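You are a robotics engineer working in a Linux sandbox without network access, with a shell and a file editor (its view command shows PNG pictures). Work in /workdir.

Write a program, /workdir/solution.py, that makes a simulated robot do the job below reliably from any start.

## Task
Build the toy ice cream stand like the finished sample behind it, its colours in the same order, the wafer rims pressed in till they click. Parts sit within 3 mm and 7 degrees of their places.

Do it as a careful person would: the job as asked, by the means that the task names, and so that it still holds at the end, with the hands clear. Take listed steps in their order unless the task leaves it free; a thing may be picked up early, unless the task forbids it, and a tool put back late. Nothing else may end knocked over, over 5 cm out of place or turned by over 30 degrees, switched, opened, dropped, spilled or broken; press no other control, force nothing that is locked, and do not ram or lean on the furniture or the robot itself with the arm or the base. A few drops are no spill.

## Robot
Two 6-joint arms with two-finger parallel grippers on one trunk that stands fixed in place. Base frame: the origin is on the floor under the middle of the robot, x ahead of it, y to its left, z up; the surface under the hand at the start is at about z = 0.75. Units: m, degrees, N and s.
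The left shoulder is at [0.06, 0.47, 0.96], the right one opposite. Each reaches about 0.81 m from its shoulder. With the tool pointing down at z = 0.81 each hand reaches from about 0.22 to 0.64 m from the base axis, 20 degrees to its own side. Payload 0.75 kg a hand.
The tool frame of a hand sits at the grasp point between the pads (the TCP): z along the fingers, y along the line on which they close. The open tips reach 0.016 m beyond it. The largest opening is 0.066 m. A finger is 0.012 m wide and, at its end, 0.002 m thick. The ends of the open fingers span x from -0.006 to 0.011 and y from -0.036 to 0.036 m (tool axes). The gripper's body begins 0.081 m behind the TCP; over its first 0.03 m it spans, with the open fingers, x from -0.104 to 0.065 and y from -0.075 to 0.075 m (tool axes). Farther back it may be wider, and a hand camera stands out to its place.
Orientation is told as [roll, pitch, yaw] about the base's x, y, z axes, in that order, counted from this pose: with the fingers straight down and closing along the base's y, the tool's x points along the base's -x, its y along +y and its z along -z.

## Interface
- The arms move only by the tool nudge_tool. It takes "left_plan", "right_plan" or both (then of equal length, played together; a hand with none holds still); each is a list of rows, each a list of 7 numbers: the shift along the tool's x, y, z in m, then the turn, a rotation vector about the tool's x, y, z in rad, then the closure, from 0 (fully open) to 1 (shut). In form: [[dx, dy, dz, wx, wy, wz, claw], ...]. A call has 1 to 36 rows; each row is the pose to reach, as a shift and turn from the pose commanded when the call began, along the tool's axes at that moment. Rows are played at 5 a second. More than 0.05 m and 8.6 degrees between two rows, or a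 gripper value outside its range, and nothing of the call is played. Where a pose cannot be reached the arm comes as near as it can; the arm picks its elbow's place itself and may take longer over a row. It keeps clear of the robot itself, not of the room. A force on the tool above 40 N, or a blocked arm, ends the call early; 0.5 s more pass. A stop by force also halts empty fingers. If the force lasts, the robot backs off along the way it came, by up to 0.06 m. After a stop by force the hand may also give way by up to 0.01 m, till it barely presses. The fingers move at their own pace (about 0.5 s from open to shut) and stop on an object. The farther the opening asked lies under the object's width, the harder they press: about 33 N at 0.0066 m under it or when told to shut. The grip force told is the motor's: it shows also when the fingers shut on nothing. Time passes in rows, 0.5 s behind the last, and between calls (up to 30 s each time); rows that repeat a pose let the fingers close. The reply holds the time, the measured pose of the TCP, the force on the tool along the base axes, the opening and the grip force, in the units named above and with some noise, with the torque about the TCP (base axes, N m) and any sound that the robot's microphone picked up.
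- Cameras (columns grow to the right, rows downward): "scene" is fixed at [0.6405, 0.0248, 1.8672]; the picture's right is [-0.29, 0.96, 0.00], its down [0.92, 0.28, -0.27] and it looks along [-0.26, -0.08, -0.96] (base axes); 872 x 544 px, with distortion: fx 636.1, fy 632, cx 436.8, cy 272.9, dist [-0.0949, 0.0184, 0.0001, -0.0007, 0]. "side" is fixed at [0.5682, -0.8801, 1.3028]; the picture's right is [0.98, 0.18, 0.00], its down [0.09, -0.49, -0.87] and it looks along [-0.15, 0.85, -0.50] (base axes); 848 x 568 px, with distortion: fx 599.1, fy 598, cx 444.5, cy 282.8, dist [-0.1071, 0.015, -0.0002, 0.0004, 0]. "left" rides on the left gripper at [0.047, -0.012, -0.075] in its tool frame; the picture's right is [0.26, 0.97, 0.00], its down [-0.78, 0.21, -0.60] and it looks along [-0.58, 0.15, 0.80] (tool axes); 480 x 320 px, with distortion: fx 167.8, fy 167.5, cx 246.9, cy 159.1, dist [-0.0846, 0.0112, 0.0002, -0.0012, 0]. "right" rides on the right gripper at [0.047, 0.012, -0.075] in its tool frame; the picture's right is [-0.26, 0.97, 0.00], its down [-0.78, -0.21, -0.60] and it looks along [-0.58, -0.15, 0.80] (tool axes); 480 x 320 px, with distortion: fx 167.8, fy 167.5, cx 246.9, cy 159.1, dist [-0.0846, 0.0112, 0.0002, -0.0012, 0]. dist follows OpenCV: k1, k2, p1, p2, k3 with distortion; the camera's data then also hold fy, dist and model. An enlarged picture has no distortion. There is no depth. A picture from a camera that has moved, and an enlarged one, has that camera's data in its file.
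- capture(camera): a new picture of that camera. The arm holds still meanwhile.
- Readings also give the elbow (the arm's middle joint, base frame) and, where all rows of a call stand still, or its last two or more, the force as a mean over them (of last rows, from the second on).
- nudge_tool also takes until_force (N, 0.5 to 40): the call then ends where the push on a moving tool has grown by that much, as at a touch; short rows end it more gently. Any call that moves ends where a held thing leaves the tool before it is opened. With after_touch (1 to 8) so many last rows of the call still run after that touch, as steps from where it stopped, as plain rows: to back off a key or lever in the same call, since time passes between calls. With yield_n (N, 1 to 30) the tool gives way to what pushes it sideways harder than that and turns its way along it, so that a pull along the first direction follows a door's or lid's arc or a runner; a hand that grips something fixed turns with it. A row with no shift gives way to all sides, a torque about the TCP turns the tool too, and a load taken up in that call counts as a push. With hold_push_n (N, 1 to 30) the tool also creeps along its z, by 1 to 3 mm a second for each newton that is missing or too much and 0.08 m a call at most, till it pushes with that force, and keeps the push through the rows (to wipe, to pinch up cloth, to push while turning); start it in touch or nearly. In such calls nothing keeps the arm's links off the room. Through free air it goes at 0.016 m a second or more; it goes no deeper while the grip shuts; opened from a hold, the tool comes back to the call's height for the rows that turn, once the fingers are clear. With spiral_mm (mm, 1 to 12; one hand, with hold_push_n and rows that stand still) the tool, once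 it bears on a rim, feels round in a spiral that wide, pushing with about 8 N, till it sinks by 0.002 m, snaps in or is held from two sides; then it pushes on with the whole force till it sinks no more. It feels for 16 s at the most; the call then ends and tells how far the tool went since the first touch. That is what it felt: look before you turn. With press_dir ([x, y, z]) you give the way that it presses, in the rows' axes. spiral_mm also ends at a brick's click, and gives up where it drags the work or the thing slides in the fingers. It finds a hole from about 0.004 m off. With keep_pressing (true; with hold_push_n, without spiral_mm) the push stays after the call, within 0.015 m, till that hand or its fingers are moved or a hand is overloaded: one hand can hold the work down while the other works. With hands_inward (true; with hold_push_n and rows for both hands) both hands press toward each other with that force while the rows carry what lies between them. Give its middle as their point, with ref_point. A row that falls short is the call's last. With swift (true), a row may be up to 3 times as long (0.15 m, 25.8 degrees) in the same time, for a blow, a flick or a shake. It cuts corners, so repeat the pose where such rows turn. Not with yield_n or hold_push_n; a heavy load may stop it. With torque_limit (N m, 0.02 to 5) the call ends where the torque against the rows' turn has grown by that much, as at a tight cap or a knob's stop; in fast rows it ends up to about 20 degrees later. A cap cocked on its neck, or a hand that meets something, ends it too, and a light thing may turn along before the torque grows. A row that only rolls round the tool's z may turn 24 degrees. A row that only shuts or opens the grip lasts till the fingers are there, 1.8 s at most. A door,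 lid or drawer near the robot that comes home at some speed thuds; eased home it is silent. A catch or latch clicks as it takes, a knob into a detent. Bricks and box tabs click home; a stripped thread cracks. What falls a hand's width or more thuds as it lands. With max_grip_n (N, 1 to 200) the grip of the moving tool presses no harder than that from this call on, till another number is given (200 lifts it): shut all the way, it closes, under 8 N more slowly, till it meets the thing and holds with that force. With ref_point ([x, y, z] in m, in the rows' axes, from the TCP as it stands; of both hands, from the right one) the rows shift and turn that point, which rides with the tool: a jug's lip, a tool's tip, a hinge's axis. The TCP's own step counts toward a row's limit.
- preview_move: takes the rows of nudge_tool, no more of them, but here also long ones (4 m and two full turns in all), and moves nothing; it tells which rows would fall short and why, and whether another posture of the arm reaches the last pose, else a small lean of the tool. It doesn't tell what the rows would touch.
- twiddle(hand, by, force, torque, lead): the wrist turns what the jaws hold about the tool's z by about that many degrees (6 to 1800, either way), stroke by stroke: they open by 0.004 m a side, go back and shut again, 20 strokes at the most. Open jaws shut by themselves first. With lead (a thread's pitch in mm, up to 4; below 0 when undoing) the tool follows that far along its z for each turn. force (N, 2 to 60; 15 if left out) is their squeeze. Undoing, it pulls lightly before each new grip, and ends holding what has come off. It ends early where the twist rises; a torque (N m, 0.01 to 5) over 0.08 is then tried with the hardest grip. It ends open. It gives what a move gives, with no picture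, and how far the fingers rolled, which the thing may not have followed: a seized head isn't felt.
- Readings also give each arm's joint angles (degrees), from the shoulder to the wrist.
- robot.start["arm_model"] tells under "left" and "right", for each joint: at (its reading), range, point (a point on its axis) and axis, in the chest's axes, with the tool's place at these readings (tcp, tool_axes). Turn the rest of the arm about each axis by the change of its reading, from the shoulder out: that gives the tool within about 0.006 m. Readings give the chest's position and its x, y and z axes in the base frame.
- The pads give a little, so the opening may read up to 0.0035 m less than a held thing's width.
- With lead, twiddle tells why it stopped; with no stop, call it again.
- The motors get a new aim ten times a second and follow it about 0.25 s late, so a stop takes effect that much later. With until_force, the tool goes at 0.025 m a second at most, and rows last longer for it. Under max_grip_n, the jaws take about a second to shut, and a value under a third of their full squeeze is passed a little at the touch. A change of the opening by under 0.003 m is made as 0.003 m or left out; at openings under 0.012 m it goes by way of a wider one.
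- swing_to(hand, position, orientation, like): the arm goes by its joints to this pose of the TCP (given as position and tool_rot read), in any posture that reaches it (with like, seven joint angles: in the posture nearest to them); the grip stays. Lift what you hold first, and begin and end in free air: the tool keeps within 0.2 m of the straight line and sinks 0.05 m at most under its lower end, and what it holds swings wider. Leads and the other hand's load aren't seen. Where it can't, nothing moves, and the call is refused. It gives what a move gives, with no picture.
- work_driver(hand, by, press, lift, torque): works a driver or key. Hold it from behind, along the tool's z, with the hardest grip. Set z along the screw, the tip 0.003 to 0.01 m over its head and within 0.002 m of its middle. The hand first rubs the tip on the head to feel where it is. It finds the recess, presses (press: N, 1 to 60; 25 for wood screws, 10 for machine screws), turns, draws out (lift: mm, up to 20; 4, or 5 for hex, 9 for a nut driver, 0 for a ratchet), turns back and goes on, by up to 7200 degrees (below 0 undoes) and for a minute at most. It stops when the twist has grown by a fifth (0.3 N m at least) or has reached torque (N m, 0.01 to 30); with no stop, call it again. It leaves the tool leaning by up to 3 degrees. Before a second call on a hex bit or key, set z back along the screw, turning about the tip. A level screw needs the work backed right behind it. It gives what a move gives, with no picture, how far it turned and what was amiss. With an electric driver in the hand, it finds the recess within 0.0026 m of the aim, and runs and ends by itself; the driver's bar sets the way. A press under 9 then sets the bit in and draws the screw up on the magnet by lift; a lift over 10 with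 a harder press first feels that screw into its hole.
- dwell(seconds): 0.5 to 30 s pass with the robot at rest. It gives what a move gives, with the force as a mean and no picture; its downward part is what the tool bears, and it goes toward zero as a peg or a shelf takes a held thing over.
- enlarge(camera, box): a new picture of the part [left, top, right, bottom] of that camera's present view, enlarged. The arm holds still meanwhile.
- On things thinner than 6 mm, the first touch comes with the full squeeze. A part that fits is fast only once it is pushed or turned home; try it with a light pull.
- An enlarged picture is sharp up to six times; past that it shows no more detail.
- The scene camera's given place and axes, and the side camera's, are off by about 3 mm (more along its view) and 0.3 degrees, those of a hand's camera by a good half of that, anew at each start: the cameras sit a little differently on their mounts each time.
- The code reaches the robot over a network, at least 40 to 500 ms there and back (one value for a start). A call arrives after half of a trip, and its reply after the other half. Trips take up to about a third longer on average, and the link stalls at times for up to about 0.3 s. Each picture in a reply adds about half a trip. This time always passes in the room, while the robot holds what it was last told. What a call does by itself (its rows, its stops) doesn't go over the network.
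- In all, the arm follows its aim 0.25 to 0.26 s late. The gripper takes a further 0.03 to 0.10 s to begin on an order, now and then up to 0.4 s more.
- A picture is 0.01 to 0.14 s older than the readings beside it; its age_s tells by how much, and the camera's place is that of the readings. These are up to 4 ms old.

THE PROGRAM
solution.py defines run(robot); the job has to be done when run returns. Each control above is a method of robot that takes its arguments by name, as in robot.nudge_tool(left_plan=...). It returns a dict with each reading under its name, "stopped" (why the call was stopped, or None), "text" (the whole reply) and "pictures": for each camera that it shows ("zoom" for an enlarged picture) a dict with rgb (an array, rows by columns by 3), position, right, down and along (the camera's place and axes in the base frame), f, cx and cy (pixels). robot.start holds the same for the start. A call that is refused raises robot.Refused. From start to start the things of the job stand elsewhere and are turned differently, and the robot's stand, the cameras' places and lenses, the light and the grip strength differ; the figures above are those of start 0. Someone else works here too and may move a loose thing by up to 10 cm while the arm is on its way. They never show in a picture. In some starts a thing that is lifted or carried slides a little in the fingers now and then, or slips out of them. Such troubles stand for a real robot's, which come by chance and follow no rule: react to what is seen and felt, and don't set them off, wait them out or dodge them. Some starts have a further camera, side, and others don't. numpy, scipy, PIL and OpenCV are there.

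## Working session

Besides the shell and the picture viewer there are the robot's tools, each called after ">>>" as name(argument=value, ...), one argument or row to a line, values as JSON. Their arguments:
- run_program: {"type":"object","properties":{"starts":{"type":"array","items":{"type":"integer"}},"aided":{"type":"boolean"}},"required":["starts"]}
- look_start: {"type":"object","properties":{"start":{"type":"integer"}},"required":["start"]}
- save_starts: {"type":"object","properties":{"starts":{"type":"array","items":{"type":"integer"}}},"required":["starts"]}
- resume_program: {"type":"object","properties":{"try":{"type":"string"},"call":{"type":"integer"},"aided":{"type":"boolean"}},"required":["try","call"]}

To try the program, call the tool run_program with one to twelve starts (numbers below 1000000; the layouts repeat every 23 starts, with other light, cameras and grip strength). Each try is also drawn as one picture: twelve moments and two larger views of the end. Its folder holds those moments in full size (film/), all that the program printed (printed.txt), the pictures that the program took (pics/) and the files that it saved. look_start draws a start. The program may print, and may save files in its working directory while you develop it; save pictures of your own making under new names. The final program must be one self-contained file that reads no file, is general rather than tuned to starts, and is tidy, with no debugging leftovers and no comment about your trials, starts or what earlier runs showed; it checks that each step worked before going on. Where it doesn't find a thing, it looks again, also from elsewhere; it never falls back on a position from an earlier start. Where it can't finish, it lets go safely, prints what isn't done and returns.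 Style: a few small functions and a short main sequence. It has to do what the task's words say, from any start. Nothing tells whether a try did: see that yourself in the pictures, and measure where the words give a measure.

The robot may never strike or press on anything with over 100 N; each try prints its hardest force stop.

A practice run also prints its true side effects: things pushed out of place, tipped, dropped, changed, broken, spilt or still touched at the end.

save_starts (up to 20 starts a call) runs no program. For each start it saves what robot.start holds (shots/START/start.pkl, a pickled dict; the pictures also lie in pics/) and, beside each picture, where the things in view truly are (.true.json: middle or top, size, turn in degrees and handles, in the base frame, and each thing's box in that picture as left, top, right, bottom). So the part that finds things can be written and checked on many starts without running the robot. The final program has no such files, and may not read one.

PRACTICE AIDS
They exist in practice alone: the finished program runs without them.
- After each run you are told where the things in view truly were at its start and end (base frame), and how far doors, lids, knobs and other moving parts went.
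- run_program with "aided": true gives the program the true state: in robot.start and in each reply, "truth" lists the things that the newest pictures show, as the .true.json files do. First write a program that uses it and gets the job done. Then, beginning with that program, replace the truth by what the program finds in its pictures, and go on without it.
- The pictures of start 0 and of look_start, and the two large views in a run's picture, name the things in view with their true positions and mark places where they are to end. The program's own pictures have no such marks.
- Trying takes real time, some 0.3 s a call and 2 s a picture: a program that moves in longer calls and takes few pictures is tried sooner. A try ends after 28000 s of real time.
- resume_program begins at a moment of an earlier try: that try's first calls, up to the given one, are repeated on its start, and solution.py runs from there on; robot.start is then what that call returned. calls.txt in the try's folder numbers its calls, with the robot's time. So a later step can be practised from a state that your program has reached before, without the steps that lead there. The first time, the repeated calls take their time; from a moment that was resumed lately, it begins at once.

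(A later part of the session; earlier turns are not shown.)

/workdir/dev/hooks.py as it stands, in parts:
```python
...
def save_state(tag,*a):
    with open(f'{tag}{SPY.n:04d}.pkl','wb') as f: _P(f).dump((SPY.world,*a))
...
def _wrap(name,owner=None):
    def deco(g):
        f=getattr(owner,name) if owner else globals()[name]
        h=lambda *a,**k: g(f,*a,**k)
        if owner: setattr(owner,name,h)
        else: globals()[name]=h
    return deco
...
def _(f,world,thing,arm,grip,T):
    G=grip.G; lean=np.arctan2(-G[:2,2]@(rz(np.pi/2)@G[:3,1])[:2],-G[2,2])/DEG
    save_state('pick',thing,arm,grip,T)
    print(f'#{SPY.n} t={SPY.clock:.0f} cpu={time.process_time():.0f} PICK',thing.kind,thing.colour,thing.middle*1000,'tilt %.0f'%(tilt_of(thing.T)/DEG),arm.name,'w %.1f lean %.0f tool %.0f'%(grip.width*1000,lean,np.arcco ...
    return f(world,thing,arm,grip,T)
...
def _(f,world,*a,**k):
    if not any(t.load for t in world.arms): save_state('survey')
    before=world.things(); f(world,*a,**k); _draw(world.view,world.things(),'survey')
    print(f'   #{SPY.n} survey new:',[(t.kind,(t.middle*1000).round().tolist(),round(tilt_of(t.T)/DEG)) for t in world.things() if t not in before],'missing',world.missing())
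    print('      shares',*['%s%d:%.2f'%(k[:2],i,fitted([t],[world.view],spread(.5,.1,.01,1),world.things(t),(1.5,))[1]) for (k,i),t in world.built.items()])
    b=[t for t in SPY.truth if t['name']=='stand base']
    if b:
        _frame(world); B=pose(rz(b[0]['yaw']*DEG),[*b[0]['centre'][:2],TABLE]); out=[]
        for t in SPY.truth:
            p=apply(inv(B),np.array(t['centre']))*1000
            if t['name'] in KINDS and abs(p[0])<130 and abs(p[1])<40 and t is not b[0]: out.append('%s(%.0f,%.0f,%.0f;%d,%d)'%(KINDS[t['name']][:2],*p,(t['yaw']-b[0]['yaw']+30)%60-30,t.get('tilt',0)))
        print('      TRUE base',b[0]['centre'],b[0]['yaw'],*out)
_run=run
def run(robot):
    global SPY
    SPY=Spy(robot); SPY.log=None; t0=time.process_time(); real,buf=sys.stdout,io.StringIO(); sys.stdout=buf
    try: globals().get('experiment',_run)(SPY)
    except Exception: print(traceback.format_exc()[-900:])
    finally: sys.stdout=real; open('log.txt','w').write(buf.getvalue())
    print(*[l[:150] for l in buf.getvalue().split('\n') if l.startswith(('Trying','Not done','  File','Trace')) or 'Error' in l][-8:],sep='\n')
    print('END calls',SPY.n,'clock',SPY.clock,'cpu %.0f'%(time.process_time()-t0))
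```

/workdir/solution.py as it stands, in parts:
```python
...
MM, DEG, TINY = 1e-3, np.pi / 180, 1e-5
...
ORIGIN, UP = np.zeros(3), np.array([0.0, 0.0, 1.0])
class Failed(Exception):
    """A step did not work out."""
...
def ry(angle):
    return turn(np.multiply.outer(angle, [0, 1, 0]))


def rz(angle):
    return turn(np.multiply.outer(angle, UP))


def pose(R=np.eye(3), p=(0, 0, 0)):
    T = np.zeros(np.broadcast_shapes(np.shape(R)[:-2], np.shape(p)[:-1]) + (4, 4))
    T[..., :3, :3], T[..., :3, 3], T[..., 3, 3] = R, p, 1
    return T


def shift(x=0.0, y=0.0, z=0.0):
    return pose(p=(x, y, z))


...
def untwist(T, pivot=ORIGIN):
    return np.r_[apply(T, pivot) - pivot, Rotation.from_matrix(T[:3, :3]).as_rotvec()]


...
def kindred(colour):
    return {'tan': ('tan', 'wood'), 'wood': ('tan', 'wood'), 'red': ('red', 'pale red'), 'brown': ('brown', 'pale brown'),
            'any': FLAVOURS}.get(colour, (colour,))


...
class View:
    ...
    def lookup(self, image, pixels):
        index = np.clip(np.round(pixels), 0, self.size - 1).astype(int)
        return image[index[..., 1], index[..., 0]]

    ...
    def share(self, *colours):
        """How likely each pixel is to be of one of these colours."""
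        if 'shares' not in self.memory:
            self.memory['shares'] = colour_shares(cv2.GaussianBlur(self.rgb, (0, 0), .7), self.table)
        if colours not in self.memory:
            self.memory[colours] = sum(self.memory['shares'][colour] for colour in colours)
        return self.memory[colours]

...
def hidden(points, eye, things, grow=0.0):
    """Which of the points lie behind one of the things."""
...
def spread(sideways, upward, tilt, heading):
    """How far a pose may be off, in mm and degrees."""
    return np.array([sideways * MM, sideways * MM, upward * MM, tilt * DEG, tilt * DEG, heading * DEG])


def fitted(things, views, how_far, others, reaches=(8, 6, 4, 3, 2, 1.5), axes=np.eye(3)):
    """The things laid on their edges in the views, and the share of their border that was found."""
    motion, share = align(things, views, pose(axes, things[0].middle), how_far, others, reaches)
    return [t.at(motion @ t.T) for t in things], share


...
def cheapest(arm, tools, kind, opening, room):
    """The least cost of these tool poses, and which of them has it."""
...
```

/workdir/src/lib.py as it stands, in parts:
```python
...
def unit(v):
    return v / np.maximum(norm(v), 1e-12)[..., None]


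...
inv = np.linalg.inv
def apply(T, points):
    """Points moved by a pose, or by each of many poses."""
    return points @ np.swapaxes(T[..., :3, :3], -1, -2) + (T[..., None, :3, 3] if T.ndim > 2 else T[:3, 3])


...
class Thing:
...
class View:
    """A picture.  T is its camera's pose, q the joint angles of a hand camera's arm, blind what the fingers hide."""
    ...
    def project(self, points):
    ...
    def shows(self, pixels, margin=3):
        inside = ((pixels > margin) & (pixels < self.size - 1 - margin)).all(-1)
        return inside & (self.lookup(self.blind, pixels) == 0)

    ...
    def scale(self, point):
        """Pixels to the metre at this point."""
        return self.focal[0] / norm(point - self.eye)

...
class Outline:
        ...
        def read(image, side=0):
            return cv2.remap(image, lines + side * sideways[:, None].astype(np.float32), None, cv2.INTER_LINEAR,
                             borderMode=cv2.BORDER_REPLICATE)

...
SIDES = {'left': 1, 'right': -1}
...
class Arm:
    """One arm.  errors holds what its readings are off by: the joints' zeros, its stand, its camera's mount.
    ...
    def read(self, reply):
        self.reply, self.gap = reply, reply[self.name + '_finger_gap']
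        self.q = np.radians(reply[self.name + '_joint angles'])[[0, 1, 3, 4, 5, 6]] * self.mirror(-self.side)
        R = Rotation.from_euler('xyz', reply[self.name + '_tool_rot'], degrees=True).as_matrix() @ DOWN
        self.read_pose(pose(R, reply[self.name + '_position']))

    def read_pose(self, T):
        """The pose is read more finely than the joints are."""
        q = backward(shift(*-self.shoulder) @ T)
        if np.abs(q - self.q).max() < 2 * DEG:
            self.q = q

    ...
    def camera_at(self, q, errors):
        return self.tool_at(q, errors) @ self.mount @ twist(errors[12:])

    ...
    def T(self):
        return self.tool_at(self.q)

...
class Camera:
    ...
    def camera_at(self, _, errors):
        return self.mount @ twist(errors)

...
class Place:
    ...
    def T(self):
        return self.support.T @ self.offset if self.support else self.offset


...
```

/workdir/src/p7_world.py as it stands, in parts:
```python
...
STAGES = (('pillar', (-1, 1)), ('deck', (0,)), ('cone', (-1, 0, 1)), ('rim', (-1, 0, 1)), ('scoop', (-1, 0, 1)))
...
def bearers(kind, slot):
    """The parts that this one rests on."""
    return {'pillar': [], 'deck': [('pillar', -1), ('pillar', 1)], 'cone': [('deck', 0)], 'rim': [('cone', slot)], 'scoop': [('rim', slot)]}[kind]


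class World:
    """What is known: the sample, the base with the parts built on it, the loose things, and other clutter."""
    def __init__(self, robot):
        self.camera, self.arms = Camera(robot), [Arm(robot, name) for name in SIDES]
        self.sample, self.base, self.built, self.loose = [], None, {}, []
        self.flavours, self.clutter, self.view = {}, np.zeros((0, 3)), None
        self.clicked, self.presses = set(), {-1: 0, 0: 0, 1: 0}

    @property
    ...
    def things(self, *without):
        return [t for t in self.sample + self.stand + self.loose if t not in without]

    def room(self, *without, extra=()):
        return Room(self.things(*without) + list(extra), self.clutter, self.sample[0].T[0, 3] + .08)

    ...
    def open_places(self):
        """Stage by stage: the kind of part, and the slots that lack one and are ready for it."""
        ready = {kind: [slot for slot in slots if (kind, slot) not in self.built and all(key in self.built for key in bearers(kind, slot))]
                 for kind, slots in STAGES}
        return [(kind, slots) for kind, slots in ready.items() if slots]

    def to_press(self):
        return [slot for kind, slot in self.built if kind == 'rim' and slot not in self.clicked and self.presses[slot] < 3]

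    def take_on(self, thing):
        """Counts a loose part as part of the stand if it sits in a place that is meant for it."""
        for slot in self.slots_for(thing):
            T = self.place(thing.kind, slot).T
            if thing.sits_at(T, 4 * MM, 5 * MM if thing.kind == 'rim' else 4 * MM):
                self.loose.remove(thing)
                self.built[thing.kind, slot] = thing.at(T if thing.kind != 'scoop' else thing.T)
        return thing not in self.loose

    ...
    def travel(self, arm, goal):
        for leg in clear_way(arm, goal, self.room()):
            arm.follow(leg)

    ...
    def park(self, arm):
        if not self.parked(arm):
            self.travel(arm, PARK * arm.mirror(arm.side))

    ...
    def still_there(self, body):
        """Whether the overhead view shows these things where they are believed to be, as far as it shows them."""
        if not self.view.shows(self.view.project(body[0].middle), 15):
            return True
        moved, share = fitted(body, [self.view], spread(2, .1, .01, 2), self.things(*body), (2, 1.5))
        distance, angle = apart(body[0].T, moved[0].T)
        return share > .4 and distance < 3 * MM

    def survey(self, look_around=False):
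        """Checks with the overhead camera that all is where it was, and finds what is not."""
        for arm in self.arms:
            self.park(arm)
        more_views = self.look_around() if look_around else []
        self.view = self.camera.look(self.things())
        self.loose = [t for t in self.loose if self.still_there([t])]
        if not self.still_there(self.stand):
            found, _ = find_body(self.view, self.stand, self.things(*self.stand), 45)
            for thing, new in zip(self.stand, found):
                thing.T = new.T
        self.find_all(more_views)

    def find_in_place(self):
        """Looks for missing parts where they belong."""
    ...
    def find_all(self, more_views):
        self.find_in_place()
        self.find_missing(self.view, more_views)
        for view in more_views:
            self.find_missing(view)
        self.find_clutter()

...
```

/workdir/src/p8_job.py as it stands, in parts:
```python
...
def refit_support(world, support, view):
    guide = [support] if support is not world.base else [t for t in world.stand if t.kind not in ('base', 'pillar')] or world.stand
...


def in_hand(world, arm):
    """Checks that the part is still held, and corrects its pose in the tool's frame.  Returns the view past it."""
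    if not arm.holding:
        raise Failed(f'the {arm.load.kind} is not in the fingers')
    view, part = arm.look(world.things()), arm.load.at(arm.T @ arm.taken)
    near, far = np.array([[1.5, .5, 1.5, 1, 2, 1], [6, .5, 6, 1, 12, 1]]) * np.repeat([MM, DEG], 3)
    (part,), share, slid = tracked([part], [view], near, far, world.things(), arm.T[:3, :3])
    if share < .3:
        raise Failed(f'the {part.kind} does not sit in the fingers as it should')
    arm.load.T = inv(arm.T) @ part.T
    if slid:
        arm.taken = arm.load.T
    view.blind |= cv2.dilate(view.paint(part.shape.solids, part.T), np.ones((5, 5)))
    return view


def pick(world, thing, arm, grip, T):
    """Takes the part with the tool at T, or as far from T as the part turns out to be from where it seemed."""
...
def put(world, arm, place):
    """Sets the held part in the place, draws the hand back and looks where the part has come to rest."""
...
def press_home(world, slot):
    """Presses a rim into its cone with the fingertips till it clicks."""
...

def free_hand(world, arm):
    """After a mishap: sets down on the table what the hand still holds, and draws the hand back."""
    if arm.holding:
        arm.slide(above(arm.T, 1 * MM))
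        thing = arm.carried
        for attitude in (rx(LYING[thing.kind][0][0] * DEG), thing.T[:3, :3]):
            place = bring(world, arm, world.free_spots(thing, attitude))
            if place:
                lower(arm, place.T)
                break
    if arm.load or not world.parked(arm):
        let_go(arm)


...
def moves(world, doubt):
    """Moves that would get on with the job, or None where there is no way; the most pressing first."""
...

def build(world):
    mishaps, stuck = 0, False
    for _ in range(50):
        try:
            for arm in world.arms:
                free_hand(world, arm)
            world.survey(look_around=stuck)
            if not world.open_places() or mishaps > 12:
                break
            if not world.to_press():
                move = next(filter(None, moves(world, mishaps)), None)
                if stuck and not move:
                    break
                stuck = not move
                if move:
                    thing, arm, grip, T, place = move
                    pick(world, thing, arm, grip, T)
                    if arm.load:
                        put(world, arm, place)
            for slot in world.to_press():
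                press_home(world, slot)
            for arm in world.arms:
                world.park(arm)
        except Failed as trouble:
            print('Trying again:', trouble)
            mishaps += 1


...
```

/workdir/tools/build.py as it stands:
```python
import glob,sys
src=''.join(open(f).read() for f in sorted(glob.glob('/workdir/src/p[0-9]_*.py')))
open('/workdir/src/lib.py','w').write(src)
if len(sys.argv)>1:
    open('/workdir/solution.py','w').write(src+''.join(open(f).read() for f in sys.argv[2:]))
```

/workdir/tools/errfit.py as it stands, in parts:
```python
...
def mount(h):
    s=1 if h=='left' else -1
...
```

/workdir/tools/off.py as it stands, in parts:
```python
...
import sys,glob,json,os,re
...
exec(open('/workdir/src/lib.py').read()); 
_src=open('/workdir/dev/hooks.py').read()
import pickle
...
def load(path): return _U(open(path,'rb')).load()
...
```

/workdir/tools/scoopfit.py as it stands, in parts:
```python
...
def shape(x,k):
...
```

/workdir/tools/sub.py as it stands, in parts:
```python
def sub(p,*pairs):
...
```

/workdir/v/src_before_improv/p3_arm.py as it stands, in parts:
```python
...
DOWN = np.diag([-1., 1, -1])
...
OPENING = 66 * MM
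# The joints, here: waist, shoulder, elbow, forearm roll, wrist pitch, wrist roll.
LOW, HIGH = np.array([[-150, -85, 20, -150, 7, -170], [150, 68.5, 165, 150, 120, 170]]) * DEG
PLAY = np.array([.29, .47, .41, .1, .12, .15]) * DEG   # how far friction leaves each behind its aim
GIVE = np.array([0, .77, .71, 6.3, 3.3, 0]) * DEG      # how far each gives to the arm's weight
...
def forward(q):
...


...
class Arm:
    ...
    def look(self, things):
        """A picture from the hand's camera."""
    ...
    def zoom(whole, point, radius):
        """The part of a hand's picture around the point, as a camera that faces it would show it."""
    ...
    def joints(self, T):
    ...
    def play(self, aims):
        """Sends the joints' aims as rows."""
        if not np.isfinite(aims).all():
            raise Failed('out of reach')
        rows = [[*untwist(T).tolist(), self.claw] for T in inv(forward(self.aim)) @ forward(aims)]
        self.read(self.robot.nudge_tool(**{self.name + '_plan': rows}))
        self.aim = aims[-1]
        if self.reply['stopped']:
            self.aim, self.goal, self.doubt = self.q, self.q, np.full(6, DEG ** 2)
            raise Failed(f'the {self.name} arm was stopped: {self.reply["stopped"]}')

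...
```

```bash
cd /workdir && grep -h "shares" runs/024_start1/log.txt runs/024_start13/log.txt runs/024_start12/log.txt runs/023_start6/log.txt | cut -c1-150
```

```text
      shares
      shares
      shares
      shares
      shares pi1:1.00
      shares pi1:1.00 pi-1:1.00
      shares pi1:1.00 pi-1:1.00
      shares pi1:0.00 pi-1:0.00 de0:1.00
      shares pi1:0.00 pi-1:0.00 de0:0.99 co-1:0.33
      shares pi1:0.00 pi-1:0.00 de0:0.99 co-1:0.41 co0:0.32
      shares pi1:0.00 pi-1:0.00 de0:0.96 co-1:0.30 co0:0.32 co1:0.26
      shares pi1:0.00 pi-1:0.00 de0:0.94 co-1:0.48 co0:0.39 co1:0.00 ri1:1.00
      shares pi1:0.00 pi-1:0.00 de0:0.93 co-1:0.35 co0:0.00 co1:0.00 ri1:1.00 ri0:1.00
      shares pi1:0.00 pi-1:0.00 de0:0.89 co-1:0.00 co0:0.00 co1:0.00 ri1:1.00 ri0:1.00 ri-1:1.00
      shares pi1:0.00 pi-1:0.00 de0:0.92 co-1:0.00 co0:0.00 co1:0.00 ri1:0.43 ri0:1.00 ri-1:1.00 sc1:0.96
      shares pi1:0.00 pi-1:0.00 de0:0.93 co-1:0.00 co0:0.00 co1:0.00 ri1:0.42 ri0:1.00 ri-1:0.68 sc1:0.93 sc-1:0.55
      shares pi1:0.00 pi-1:0.00 de0:0.92 co-1:0.00 co0:0.00 co1:0.00 ri1:0.38 ri0:0.62 ri-1:0.60 sc1:0.94 sc-1:0.46 sc0:0.76
      shares
      shares
      shares
      shares
      shares pi1:1.00
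      shares pi1:1.00 pi-1:1.00
      shares pi1:0.00 pi-1:0.00 de0:0.96
      shares pi1:0.00 pi-1:0.00 de0:0.95
      shares pi1:0.00 pi-1:0.00 de0:0.85 co0:0.65
      shares pi1:0.00 pi-1:0.00 de0:0.60 co0:0.52 co-1:0.50
      shares pi1:0.00 pi-1:0.00 de0:0.60 co0:0.52 co-1:0.50 co1:0.56
      shares pi1:0.00 pi-1:0.00 de0:0.54 co0:0.62 co-1:0.55 co1:0.00 ri1:0.72
      shares pi1:0.00 pi-1:0.00 de0:0.50 co0:0.00 co-1:0.53 co1:0.00 ri1:0.85 ri0:0.88
      shares pi1:0.00 pi-1:0.00 de0:0.49 co0:0.00 co-1:0.53 co1:0.00 ri1:0.87 ri0:0.88
      shares pi1:0.00 pi-1:0.00 de0:0.44 co0:0.00 co-1:0.00 co1:0.00 ri1:0.73 ri0:0.86 ri-1:0.91
      shares pi1:0.00 pi-1:0.00 de0:0.42 co0:0.00 co-1:0.00 co1:0.00 ri1:0.69 ri0:0.85 ri-1:0.14 sc-1:0.58
      shares pi1:0.00 pi-1:0.00 de0:0.42 co0:0.00 co-1:0.00 co1:0.00 ri1:0.92 ri0:0.35 ri-1:0.14 sc-1:0.45 sc0:0.74
      shares pi1:0.00 pi-1:0.00 de0:0.43 co0:0.00 co-1:0.00 co1:0.00 ri1:0.14 ri0:0.33 ri-1:0.18 sc-1:0.52 sc0:0.76 sc1:0.98
      shares
      shares
      shares pi1:1.00
      shares pi1:1.00 pi-1:1.00
      shares pi1:1.00 pi-1:1.00
      shares pi1:0.00 pi-1:0.00 de0:0.98
      shares pi1:0.00 pi-1:0.00 de0:0.87 co0:0.65
      shares pi1:0.00 pi-1:0.00 de0:0.90 co0:0.00 ri0:0.99
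      shares pi1:0.00 pi-1:0.00 de0:0.92 co0:0.00 ri0:0.44 sc0:0.70
      shares pi1:0.00 pi-1:0.00 de0:0.91 co0:0.00 ri0:0.45 sc0:0.67
      shares
      shares
      shares pi-1:1.00
      shares pi-1:1.00
      shares pi-1:1.00 pi1:0.65
      shares pi-1:0.00 pi1:0.00 de0:1.00
      shares pi-1:0.00 pi1:0.00 de0:0.88 co-1:0.44
      shares pi-1:0.00 pi1:0.00 de0:0.76 co-1:0.71 co1:0.50
      shares pi-1:0.00 pi1:0.00 de0:0.66 co-1:0.58 co1:0.53 co0:0.62
      shares pi-1:0.00 pi1:0.00 de0:0.62 co-1:0.35 co1:0.00 co0:0.61 ri1:0.74
      shares pi-1:0.00 pi1:0.00 de0:0.59 co-1:0.53 co1:0.00 co0:0.00 ri1:0.90 ri0:0.91
      shares pi-1:0.00 pi1:0.00 de0:0.53 co-1:0.00 co1:0.00 co0:0.00 ri1:0.90 ri0:0.95 ri-1:0.89
      shares pi-1:0.00 pi1:0.00 de0:0.54 co-1:0.00 co1:0.00 co0:0.00 ri1:0.85 ri0:0.95 ri-1:0.46 sc-1:0.83
      shares pi-1:0.00 pi1:0.00 de0:0.54 co-1:0.00 co1:0.00 co0:0.00 ri1:0.97 ri0:0.38 ri-1:0.47 sc-1:0.80 sc0:0.76
      shares pi-1:0.00 pi1:0.00 de0:0.52 co-1:0.00 co1:0.00 co0:0.00 ri1:0.15 ri0:0.40 ri-1:0.53 sc-1:0.79 sc0:0.78 sc1:0.91
```

>>> look_start(
  start=8,
)

```text
clock: 0.0
left_position: [0.4715, 0.3364, 0.9835]
left_tool_rot: [0.5, 1.2, 0.0]
left_contact_force: [-0.5, 0.5, 0.1]
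left_wrist_torque: [-0.03, 0.01, -0.01]
left_finger_gap: 0.0659
left_grip_force: 0.0
left_joint angles: [18.0, 16.3, 0.0, 82.9, -0.1, 82.1, 17.9]
left_elbow: [0.1941, 0.426, 1.231]
right_position: [0.3453, -0.0653, 0.9971]
right_tool_rot: [-1.1, 0.8, 0.4]
right_contact_force: [0.1, 0.6, -0.2]
right_wrist_torque: [0.01, 0.02, -0.03]
right_finger_gap: 0.0659
right_grip_force: 0.1
right_joint angles: [54.8, 29.6, 0.0, 59.4, 0.1, 92.4, 54.3]
right_elbow: [0.1749, -0.3069, 1.192]
chest position: [0.0001, 0.0001, 0.9601]
chest axes: [[1.0, 0.0004, 0.0], [-0.0004, 1.0, 0.0], [0.0, 0.0, 1.0]]
pictures: runs/029_start8/pics/000_scene.png, runs/029_start8/pics/000_right.png, runs/029_start8/pics/000_left.png, runs/029_start8/pics/000_side.png
```

View /workdir/runs/029_start8/pics/000_scene.png

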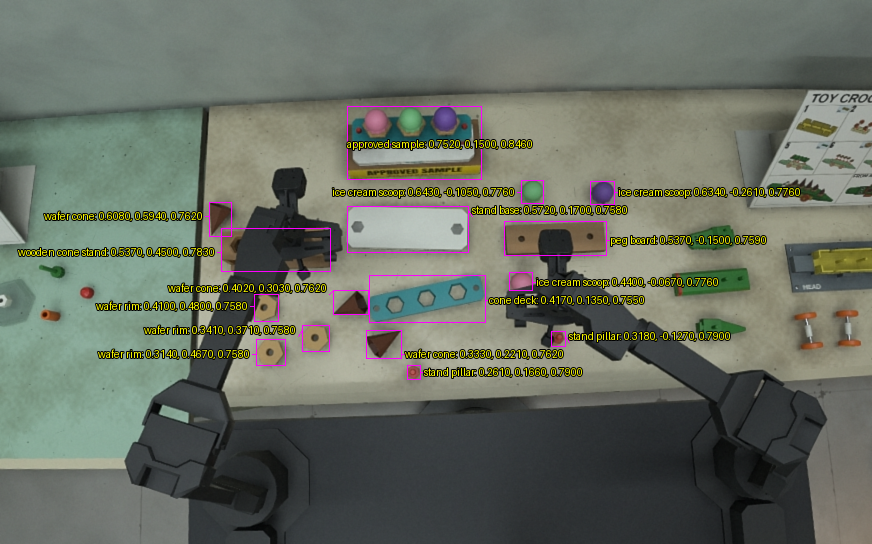

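```bash
cd /workdir && ls runs/029_start8 runs/029_start8/pics; python -c "
import json
for t in json.load(open('shots/8/pics/000_scene.true.json')) if isinstance(json.load(open('shots/8/pics/000_scene.true.json')),list) else json.load(open('shots/8/pics/000_scene.true.json')).get('things'): print(t)
" | cut -c1-260
```

```text
runs/029_start8:
pics

runs/029_start8/pics:
000_left.json
000_left.png
000_right.json
000_right.png
000_scene.json
000_scene.png
000_side.json
000_side.png
{'name': 'stand base', 'centre': [0.572, 0.17, 0.758], 'size': [0.26, 0.092, 0.016], 'yaw': 86.0, 'tilt': 0, 'foot_top_z': [0.75, 0.766], 'box': [347, 206, 468, 252]}
{'name': 'cone deck', 'centre': [0.417, 0.135, 0.755], 'size': [0.244, 0.056, 0.01], 'yaw': -80.0, 'tilt': 0, 'foot_top_z': [0.75, 0.76], 'box': [369, 275, 485, 322]}
{'name': 'stand pillar', 'centre': [0.261, 0.166, 0.79], 'size': [0.028, 0.024, 0.08], 'yaw': 5.0, 'tilt': 0, 'foot_top_z': [0.75, 0.83], 'box': [407, 365, 420, 379]}
{'name': 'stand pillar', 'centre': [0.318, -0.127, 0.79], 'size': [0.028, 0.024, 0.08], 'yaw': 16.0, 'tilt': 0, 'foot_top_z': [0.75, 0.83], 'box': [551, 331, 565, 346]}
{'name': 'wafer cone', 'centre': [0.608, 0.594, 0.762], 'size': [0.055, 0.048, 0.07], 'yaw': 94.0, 'tilt': 72, 'foot_top_z': [0.717, 0.807], 'box': [209, 202, 231, 236]}
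{'name': 'ice cream scoop', 'centre': [0.44, -0.067, 0.776], 'size': [0.047, 0.047, 0.052], 'yaw': -162.0, 'tilt': 0, 'foot_top_z': [0.75, 0.801], 'box': [509, 272, 532, 290]}
{'name': 'wafer cone', 'centre': [0.402, 0.303, 0.762], 'size': [0.055, 0.048, 0.07], 'yaw': 47.0, 'tilt': 72, 'foot_top_z': [0.717, 0.807], 'box': [333, 290, 368, 314]}
{'name': 'ice cream scoop', 'centre': [0.643, -0.105, 0.776], 'size': [0.047, 0.047, 0.052], 'yaw': 4.0, 'tilt': 0, 'foot_top_z': [0.75, 0.801], 'box': [521, 180, 543, 203]}
{'name': 'wafer cone', 'centre': [0.333, 0.221, 0.762], 'size': [0.055, 0.048, 0.07], 'yaw': -177.0, 'tilt': 72, 'foot_top_z': [0.717, 0.807], 'box': [366, 330, 401, 358]}
{'name': 'ice cream scoop', 'centre': [0.634, -0.261, 0.776], 'size': [0.047, 0.047, 0.052], 'yaw': 38.0, 'tilt': 0, 'foot_top_z': [0.75, 0.801], 'box': [590, 181, 614, 204]}
{'name': 'wafer rim', 'centre': [0.314, 0.467, 0.758], 'size': [0.059, 0.051, 0.017], 'yaw': -99.0, 'tilt': 0, 'foot_top_z': [0.75, 0.767], 'box': [256, 339, 285, 365]}
{'name': 'wafer rim', 'centre': [0.41, 0.48, 0.758], 'size': [0.059, 0.051, 0.017], 'yaw': -68.0, 'tilt': 0, 'foot_top_z': [0.75, 0.767], 'box': [254, 294, 278, 321]}
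{'name': 'wafer rim', 'centre': [0.341, 0.371, 0.758], 'size': [0.059, 0.051, 0.017], 'yaw': -45.0, 'tilt': 0, 'foot_top_z': [0.75, 0.767], 'box': [302, 325, 329, 351]}
{'name': 'wooden cone stand', 'centre': [0.537, 0.45, 0.783], 'size': [0.216, 0.084, 0.066], 'yaw': -90.0, 'tilt': 0, 'foot_top_z': [0.75, 0.816], 'box': [221, 228, 330, 271]}
{'name': 'peg board', 'centre': [0.537, -0.15, 0.759], 'size': [0.216, 0.064, 0.019], 'yaw': -90.0, 'tilt': 0, 'foot_top_z': [0.75, 0.769], 'box': [504, 221, 606, 255]}
{'name': 'approved sample', 'centre': [0.752, 0.15, 0.846], 'size': [0.29, 0.11, 0.193], 'yaw': -90.0, 'tilt': 0, 'foot_top_z': [0.75, 0.943], 'box': [347, 106, 481, 179]}
```

```bash
cd /workdir && python - <<'E'
import pickle,cv2,numpy as np
rows=[]
for r in ('010_start54','010_start46'):
    d=pickle.load(open(f'runs/{r}/data.pkl','rb'))
    ims=[h[-1]['rgb'][...,::-1] if isinstance(h[-1],dict) else h['rgb'] for h in d['hand']]
    rows.append(np.hstack([ims[i] for i in (5,7,13,15)]))
s=cv2.imread('runs/029_start8/pics/000_side.png'); s=cv2.resize(s,None,fx=1.13,fy=1.13)[:640,:960]
s0=cv2.imread('start0/pics/000_side.png'); s0=cv2.resize(s0,None,fx=1.13,fy=1.13)[:640,:960]
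pad=lambda a:np.pad(a,((0,640-a.shape[0]),(0,960-a.shape[1]),(0,0)))
cv2.imwrite('v/a.png',np.vstack([np.pad(r,((0,0),(0,1920-r.shape[1]),(0,0))) for r in rows]+[np.hstack([pad(s),pad(s0)])]))
E
```

```text
(no output)
```

View /workdir/v/a.png

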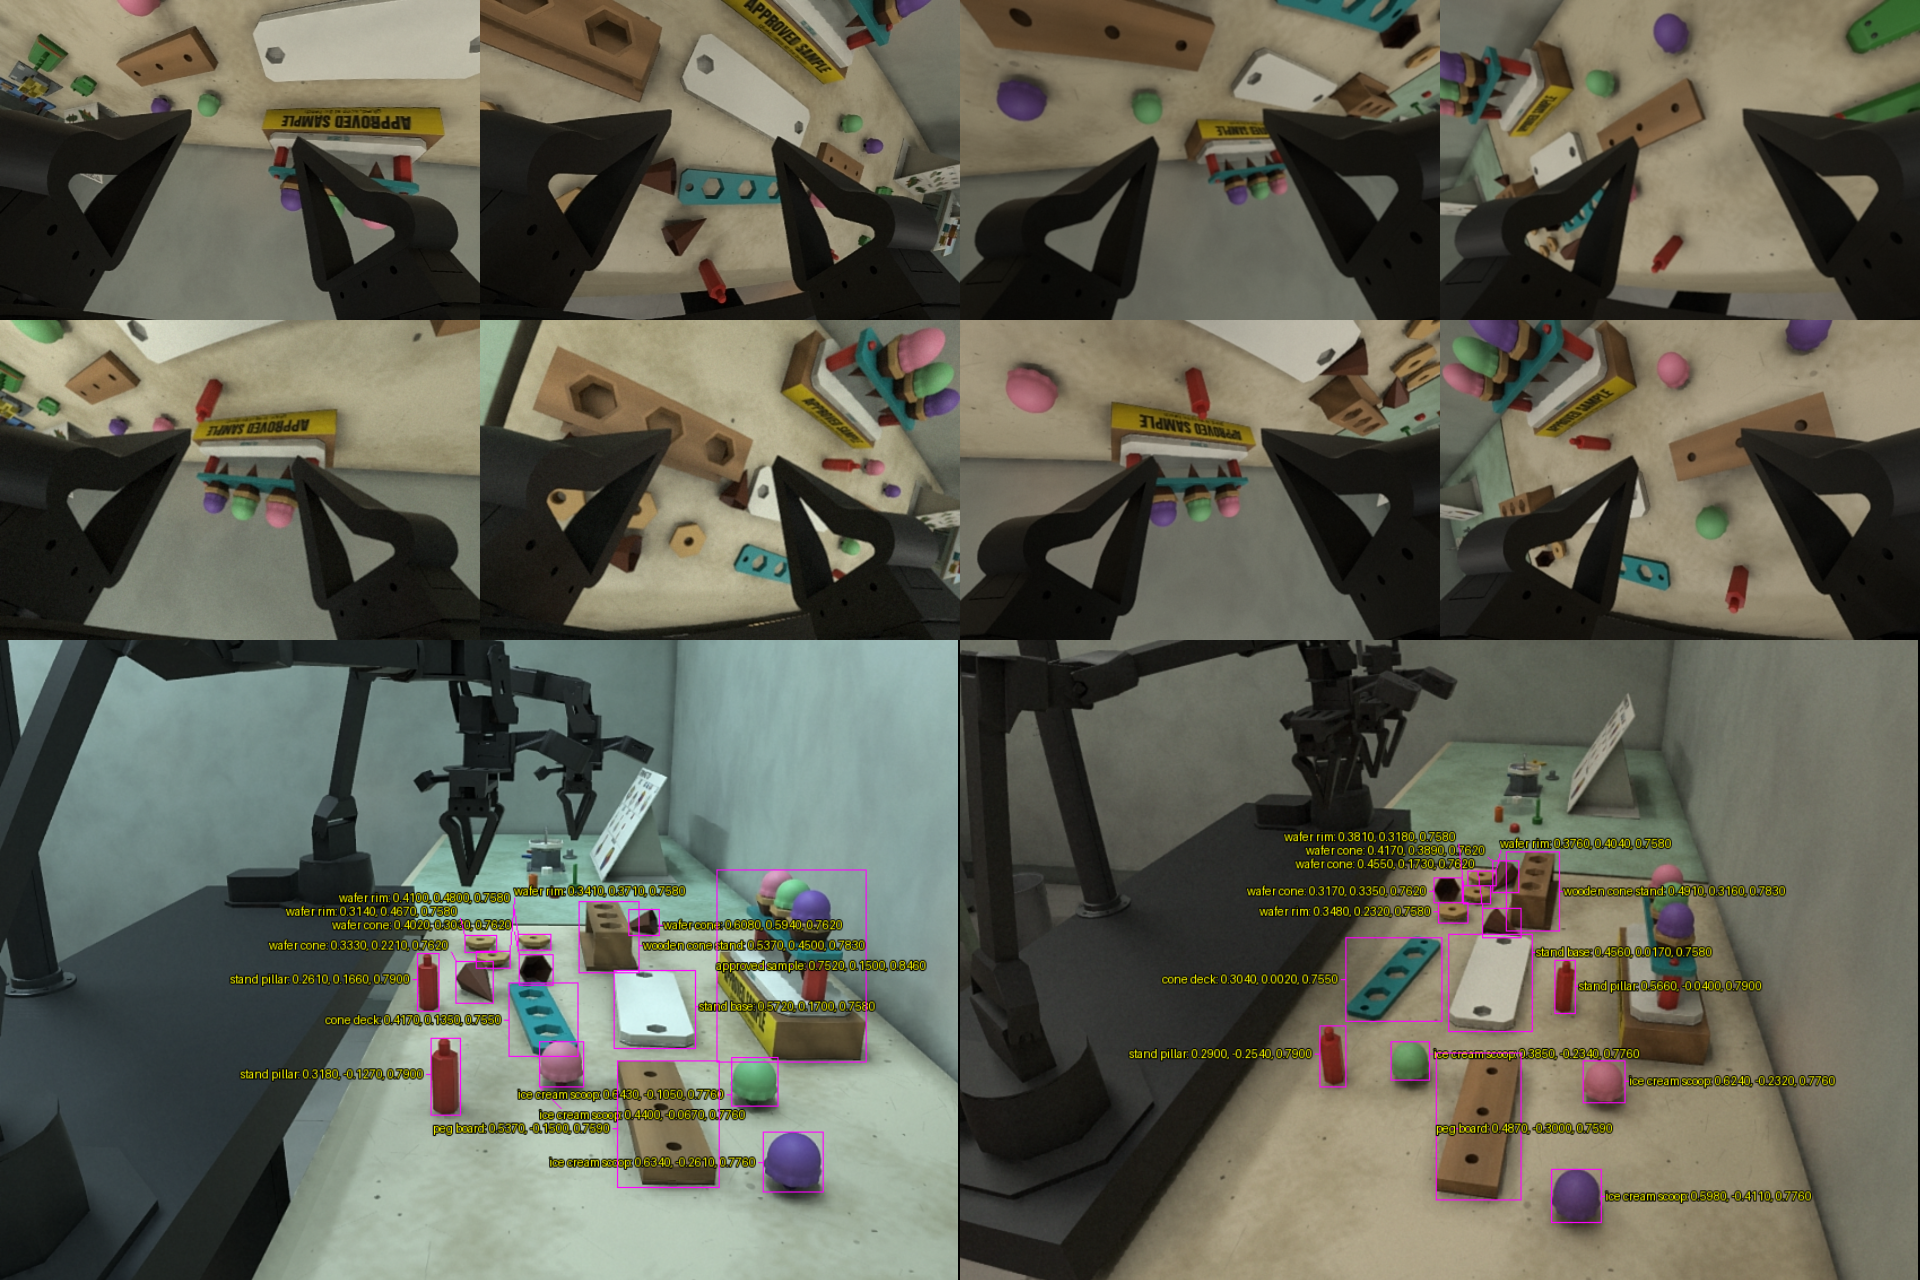

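```bash
cd /workdir && python - <<'E'
exec(open('/workdir/tools/off.py').read())
import json,glob
# yaw of base/deck/rack/board per layout
for n in range(23):
    d={}
    for f in glob.glob(f'shots/{n}/pics/*.true.json')+glob.glob(f'shots/{n+23}/pics/*.true.json'):
        j=json.load(open(f)); j=j if isinstance(j,list) else j['things']
        for t in j: d[t['name']]=t['yaw']
    print(n,[d.get(k) for k in('stand base','cone deck','wooden cone stand','peg board','approved sample')],end='; ')
rows=[]
for r,n in (('010_start54',8),('010_start46',0)):
    d=pickle.load(open(f'runs/{r}/data.pkl','rb'))
    sample,base,loose,errors,flavours,clutter=pickle.load(open(f'/workdir/v/begin{n}.pkl','rb')); B=Thing(*base)
    class R0: start=d['start']
    arms={k:Arm(R0,k) for k in SIDES}
    for a,e in zip(arms.values(),errors): a.errors=e
    outs=[]
    for h in d['hand']:
        name,q,pic=h[0],h[1],h[-1]; a=arms[name]; v=View(pic); a.q=q; a.read_pose(v.T@inv(a.mount)); v.T=a.camera_at(a.q,a.errors)
        X,Z=np.meshgrid(np.linspace(-.13,.13,520),np.linspace(.024,-.008,64))
        P=apply(B.T,np.stack([X,np.full_like(X,-.046),Z],-1).reshape(-1,3)); px=v.project(P)
        c=P.mean(0); face=unit(v.eye-c)@(-B.T[:3,1])
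        if v.shows(px).mean()>.7 and face>.1: outs.append((face*v.scale(c),cv2.remap(v.rgb,px.reshape(64,520,2).astype(np.float32),None,cv2.INTER_CUBIC)))
    outs.sort(key=lambda o:-o[0]); print([round(o[0]) for o in outs])
    rows.append(np.vstack([o[1] for o in outs[:5]]+[np.zeros((64,520,3))]*(5-len(outs[:5]))))
cv2.imwrite('v/a.png',np.clip(np.hstack(rows)[...,::-1]*1.3,0,255))
E
```

```text
0 [-91.0, -100.0, -91.0, -90.0, -90.0]; 1 [-90.0, -72.0, -103.0, -90.0, None]; 2 [-81.0, -66.0, -91.0, -90.0, -90.0]; 3 [-88.0, -89.0, -90.0, -90.0, None]; 4 [-84.0, -80.0, -90.0, -90.0, None]; 5 [-90.0, 65.0, -90.0, -94.0, None]; 6 [-90.0, -79.0, -90.0, -90.0, None]; 7 [-90.0, -87.0, -90.0, None, None]; 8 [86.0, -80.0, -90.0, -90.0, -90.0]; 9 [-90.0, 70.0, -90.0, -62.0, -90.0]; 10 [-90.0, 92.0, -90.0, -90.0, None]; 11 [-98.0, -84.0, None, -90.0, None]; 12 [-88.0, 90.0, -88.0, -90.0, -90.0]; 13 [-90.0, -93.0, -82.0, -90.0, None]; 14 [-96.0, 81.0, -113.0, -90.0, None]; 15 [-90.0, -109.0, -101.0, -90.0, None]; 16 [-80.0, -100.0, -90.0, -90.0, -90.0]; 17 [-92.0, -92.0, -90.0, -90.0, None]; 18 [-90.0, 101.0, -82.0, -77.0, None]; 19 [-93.0, -78.0, -63.0, -90.0, None]; 20 [-113.0, -91.0, None, -90.0, -90.0]; 21 [-89.0, -90.0, -90.0, -90.0, None]; 22 [-92.0, 101.0, -90.0, -90.0, None]; [368, 275, 271, 177, 174, 169, 151, 135, 84, 82]
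[281, 251, 166, 108, 86, 78][ WARN:0@0.671] global loadsave.cpp:1063 imwrite_ Unsupported depth image for selected encoder is fallbacked to CV_8U.
```

View /workdir/v/a.png

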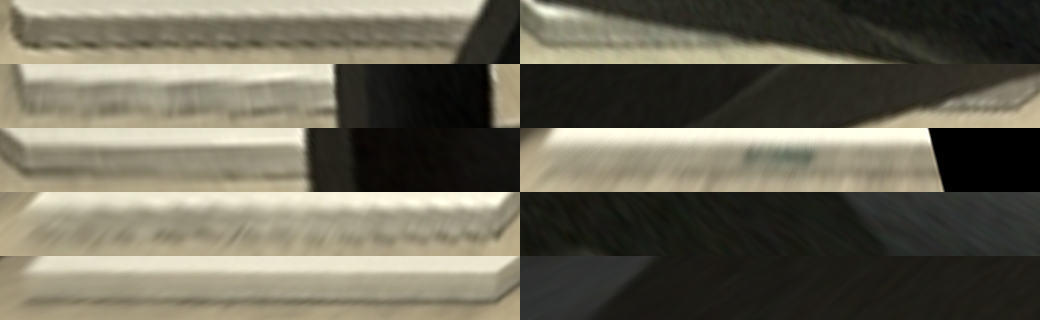

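```bash
cd /workdir && python - <<'E'
import sys; sys.path.insert(0,'tools')
from sub import sub
sub('src/p3_arm.py',
('''        rows = [[*untwist(T).tolist(), self.claw] for T in inv(forward(self.aim)) @ forward(aims)]
        self.read(self.robot.nudge_tool(**{self.name + '_plan': rows}))
''','''        aims = np.clip(aims, *STOPS)
        rows = [[*untwist(T).tolist(), self.claw] for T in inv(forward(self.aim)) @ forward(aims)]
        try:
            self.read(self.robot.nudge_tool(**{self.name + '_plan': rows}))
        except self.robot.Refused as refusal:
            raise Failed(f'a move was refused: {refusal}') from refusal
'''),
("PLAY = np.array","STOPS = np.array([[-170, -100, 13, -174, 2, -174], [170, 69.8, 172, 174, 125, 174]]) * DEG\nPLAY = np.array"),
("# The joints, here: waist, shoulder, elbow, forearm roll, wrist pitch, wrist roll.","# The joints, here: waist, shoulder, elbow, forearm roll, wrist pitch, wrist roll.  Moves are planned between LOW and HIGH."))
sub('src/p7_world.py',
("        self.clicked, self.presses = set(), {-1: 0, 0: 0, 1: 0}\n","        self.clicked, self.presses, self.label_read = set(), {-1: 0, 0: 0, 1: 0}, False\n"),
("        return [(kind, slots) for kind, slots in ready.items() if slots]","        return [(kind, slots) for kind, slots in ready.items() if slots and self.base]"),
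('''    def take_on(self, thing):''','''    def undone(self):
        places = [f'{kind} {slot + 2}' for kind, slots in STAGES for slot in slots if (kind, slot) not in self.built]
        return places + [f'click of rim {slot + 2}' for slot in (-1, 0, 1) if slot not in self.clicked]

    def take_on(self, thing):'''),
('''    def survey(self, look_around=False):''','''    def colour_shows(self, thing, view):
        """How much of the part's outline the view shows filled with its colour, as far as other things leave it free."""
        points = apply(thing.T, thing.shape.skin)
        points = points[view.shows(view.project(points)) & ~hidden(points, view.eye, [thing], -1 * MM)]
        points = points[~hidden(points, view.eye, self.things(thing), 2 * MM)]
        pixels = view.project(points + .15 * (thing.middle - points))
        return view.lookup(view.share(*kindred(thing.colour)), pixels).mean() if len(points) > 15 else 1.0

    def check_built(self):
        """Forgets parts of the stand that are no longer in their places."""
        view = self.camera.zoom(self.view, self.base.middle + .06 * UP, .15)
        for key, thing in reversed(list(self.built.items())):
            if not any(key in bearers(*other) for other in self.built) and self.colour_shows(thing, view) < .15:
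                print(f'A {thing.kind} has left its place.')
                del self.built[key]
                if thing.kind == 'rim':
                    self.clicked.discard(key[1])

    def survey(self, look_around=False):'''),
('''        if not self.still_there(self.stand):''','''        if self.base and not self.still_there(self.stand):'''),
('''                thing.T = new.T
        self.find_all(more_views)''','''                thing.T = new.T
        if self.built:
            self.check_built()
        self.find_all(more_views)'''))
sub('src/p8_job.py',
('''    near, far = np.array([[1.5, .5, 1.5, 1, 2, 1], [6, .5, 6, 1, 12, 1]]) * np.repeat([MM, DEG], 3)
''','''    wobble = 1 if arm.hold.usual else 4
    near, far = np.array([[1.5, .5, 1.5, wobble, 2, wobble], [6, .5, 6, wobble, 12, wobble]]) * np.repeat([MM, DEG], 3)
'''),
('''def free_hand(''','''def read_label(world):
    """The sample's label faces the robot.  A base that shows its blank side instead gets the colours the other way round."""
    def marks():
        across, up = np.meshgrid(np.arange(-50, 51, 2), np.arange(4, 13, 2))
        return apply(world.base.T, np.stack([across.ravel(), np.full(across.size, -46), up.ravel()], 1) * MM), across.ravel()

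    (points, across), room, options = marks(), world.room(), []
    for arm, heading, lean, distance in itertools.product(world.arms, range(50, 131, 20), (0, 15, 30), (.16, .2)):
        tool = world.base.T @ pose(rz(heading * DEG) @ ry(-lean * DEG) @ DOWN, (0, -46 * MM, 8 * MM)) @ shift(*-apply(arm.mount, distance * UP))
        if not hidden(points, apply(tool, arm.mount[:3, 3]), world.things(world.base), 2 * MM).any():
            options.append((cheapest(arm, tool[None], 'rim', 66, room)[0] + abs(heading - 90) / 10 - lean / 10 + 30 * distance, arm, tool))
    cost, arm, tool = min(options, key=lambda option: option[0], default=(np.inf, None, None))
    if cost < np.inf:
        arm.grip(OPENING)
        world.travel(arm, arm.joints(tool))
        view = arm.look(world.things())
        if not refit_support(world, world.base, view):
            raise Failed('the stand is not where it was')
        red, green, _ = view.lookup(view.rgb, view.project(marks()[0])).T
        tint = np.log(green / red)
        print('LABEL', np.round(tint.reshape(5, -1).mean(0) * 100).astype(int), np.round(red.reshape(5, -1).mean(0)).astype(int))
        if tint[np.abs(across) < 15].mean() - np.median(tint[np.abs(across) > 28]) < .03:
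            world.flavours = {slot: world.flavours[-slot] for slot in world.flavours}
    world.label_read = True


def free_hand('''),
(("def build(world):",None),'''def next_step(world, doubt):
    """Does the next thing that the job needs, and returns whether there was one to do."""
    if world.to_press():
        press_home(world, world.to_press()[0])
    elif 'scoop' in dict(world.open_places()[:1]) and not world.label_read:
        read_label(world)
    elif move := next(filter(None, moves(world, doubt)), None):
        thing, arm, grip, T, place = move
        pick(world, thing, arm, grip, T)
        if arm.load:
            put(world, arm, place)
    else:
        return False
    return True


def clear_hands(world):
    for arm in world.arms:
        free_hand(world, arm)
        world.park(arm)


def build(world):
    """Works step by step, with a look from above after each; where that shows no way on, the hands look round too."""
    mishaps, stuck = 0, 0
    for _ in range(70):
        try:
            clear_hands(world)
            world.survey(look_around=stuck > 0)
            if not world.undone() or mishaps > 15 or stuck > 1:
                return
            stuck = 0 if next_step(world, mishaps + stuck) else stuck + 1
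        except Failed as trouble:
            print('Trying again:', trouble)
            mishaps += 1


def run(robot):
    world = World(robot)
    for stage in (World.begin, build, clear_hands):
        try:
            stage(world)
        except Failed as trouble:
            print('Cut short:', trouble)
    print('Not done: ' + ', '.join(world.undone()) if world.undone() else 'The stand is built.')
'''))
sub('dev/hooks.py',
("    print('      shares',*['%s%d:%.2f'%(k[:2],i,fitted([t],[world.view],spread(.5,.1,.01,1),world.things(t),(1.5,))[1]) for (k,i),t in world.built.items()])\n",""),
("_run=run","""@_wrap('colour_shows',World)
def _(f,world,thing,view):
    r=f(world,thing,view); print('      shows',thing.kind,'%.2f'%r); return r
@_wrap('read_label')
def _(f,world):
    save_state('label'); f(world); print('FLAVOURS',world.flavours)
_run=run"""),
("('Trying','Not done','  File','Trace')","('Trying','Not done','The stand','Cut short','A ','  File','Trace')"),
("'w %.1f lean %.0f tool %.0f'%(grip.width*1000,lean,np.arccos(-T[2,2])/DEG)","'usual' if grip.usual else 'IMPROV',np.array(grip.figures),'w %.1f tool %.0f'%(grip.width*1000,np.arccos(-T[2,2])/DEG)"))
E
cat tools/lg.sh; python tools/build.py x dev/hooks.py; python -c "import ast;ast.parse(open('/workdir/solution.py').read())"
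```

```text
#!/bin/bash
# lg.sh RUNGLOB : brief log
for r in /workdir/runs/$1*; do echo "== $r"; grep -E "PICK|PUT|PRESS|Trying|BAD|False|heard|stopp|survey new: \[\(|missing \[\(|Error" $r/log.txt | sed -E 's/ cpu=[0-9]+//; s/ q \[.*//; s/ t=[0-9]+//; s/ +/ /g' | cut -c1-130; grep TRUE $r/log.txt | tail -1; done
```

```bash
cd /workdir && sed -i "s/dict(world.open_places()\[:1\])/dict(world.open_places())/" src/p8_job.py && python tools/build.py x dev/hooks.py
```

```text
(no output)
```

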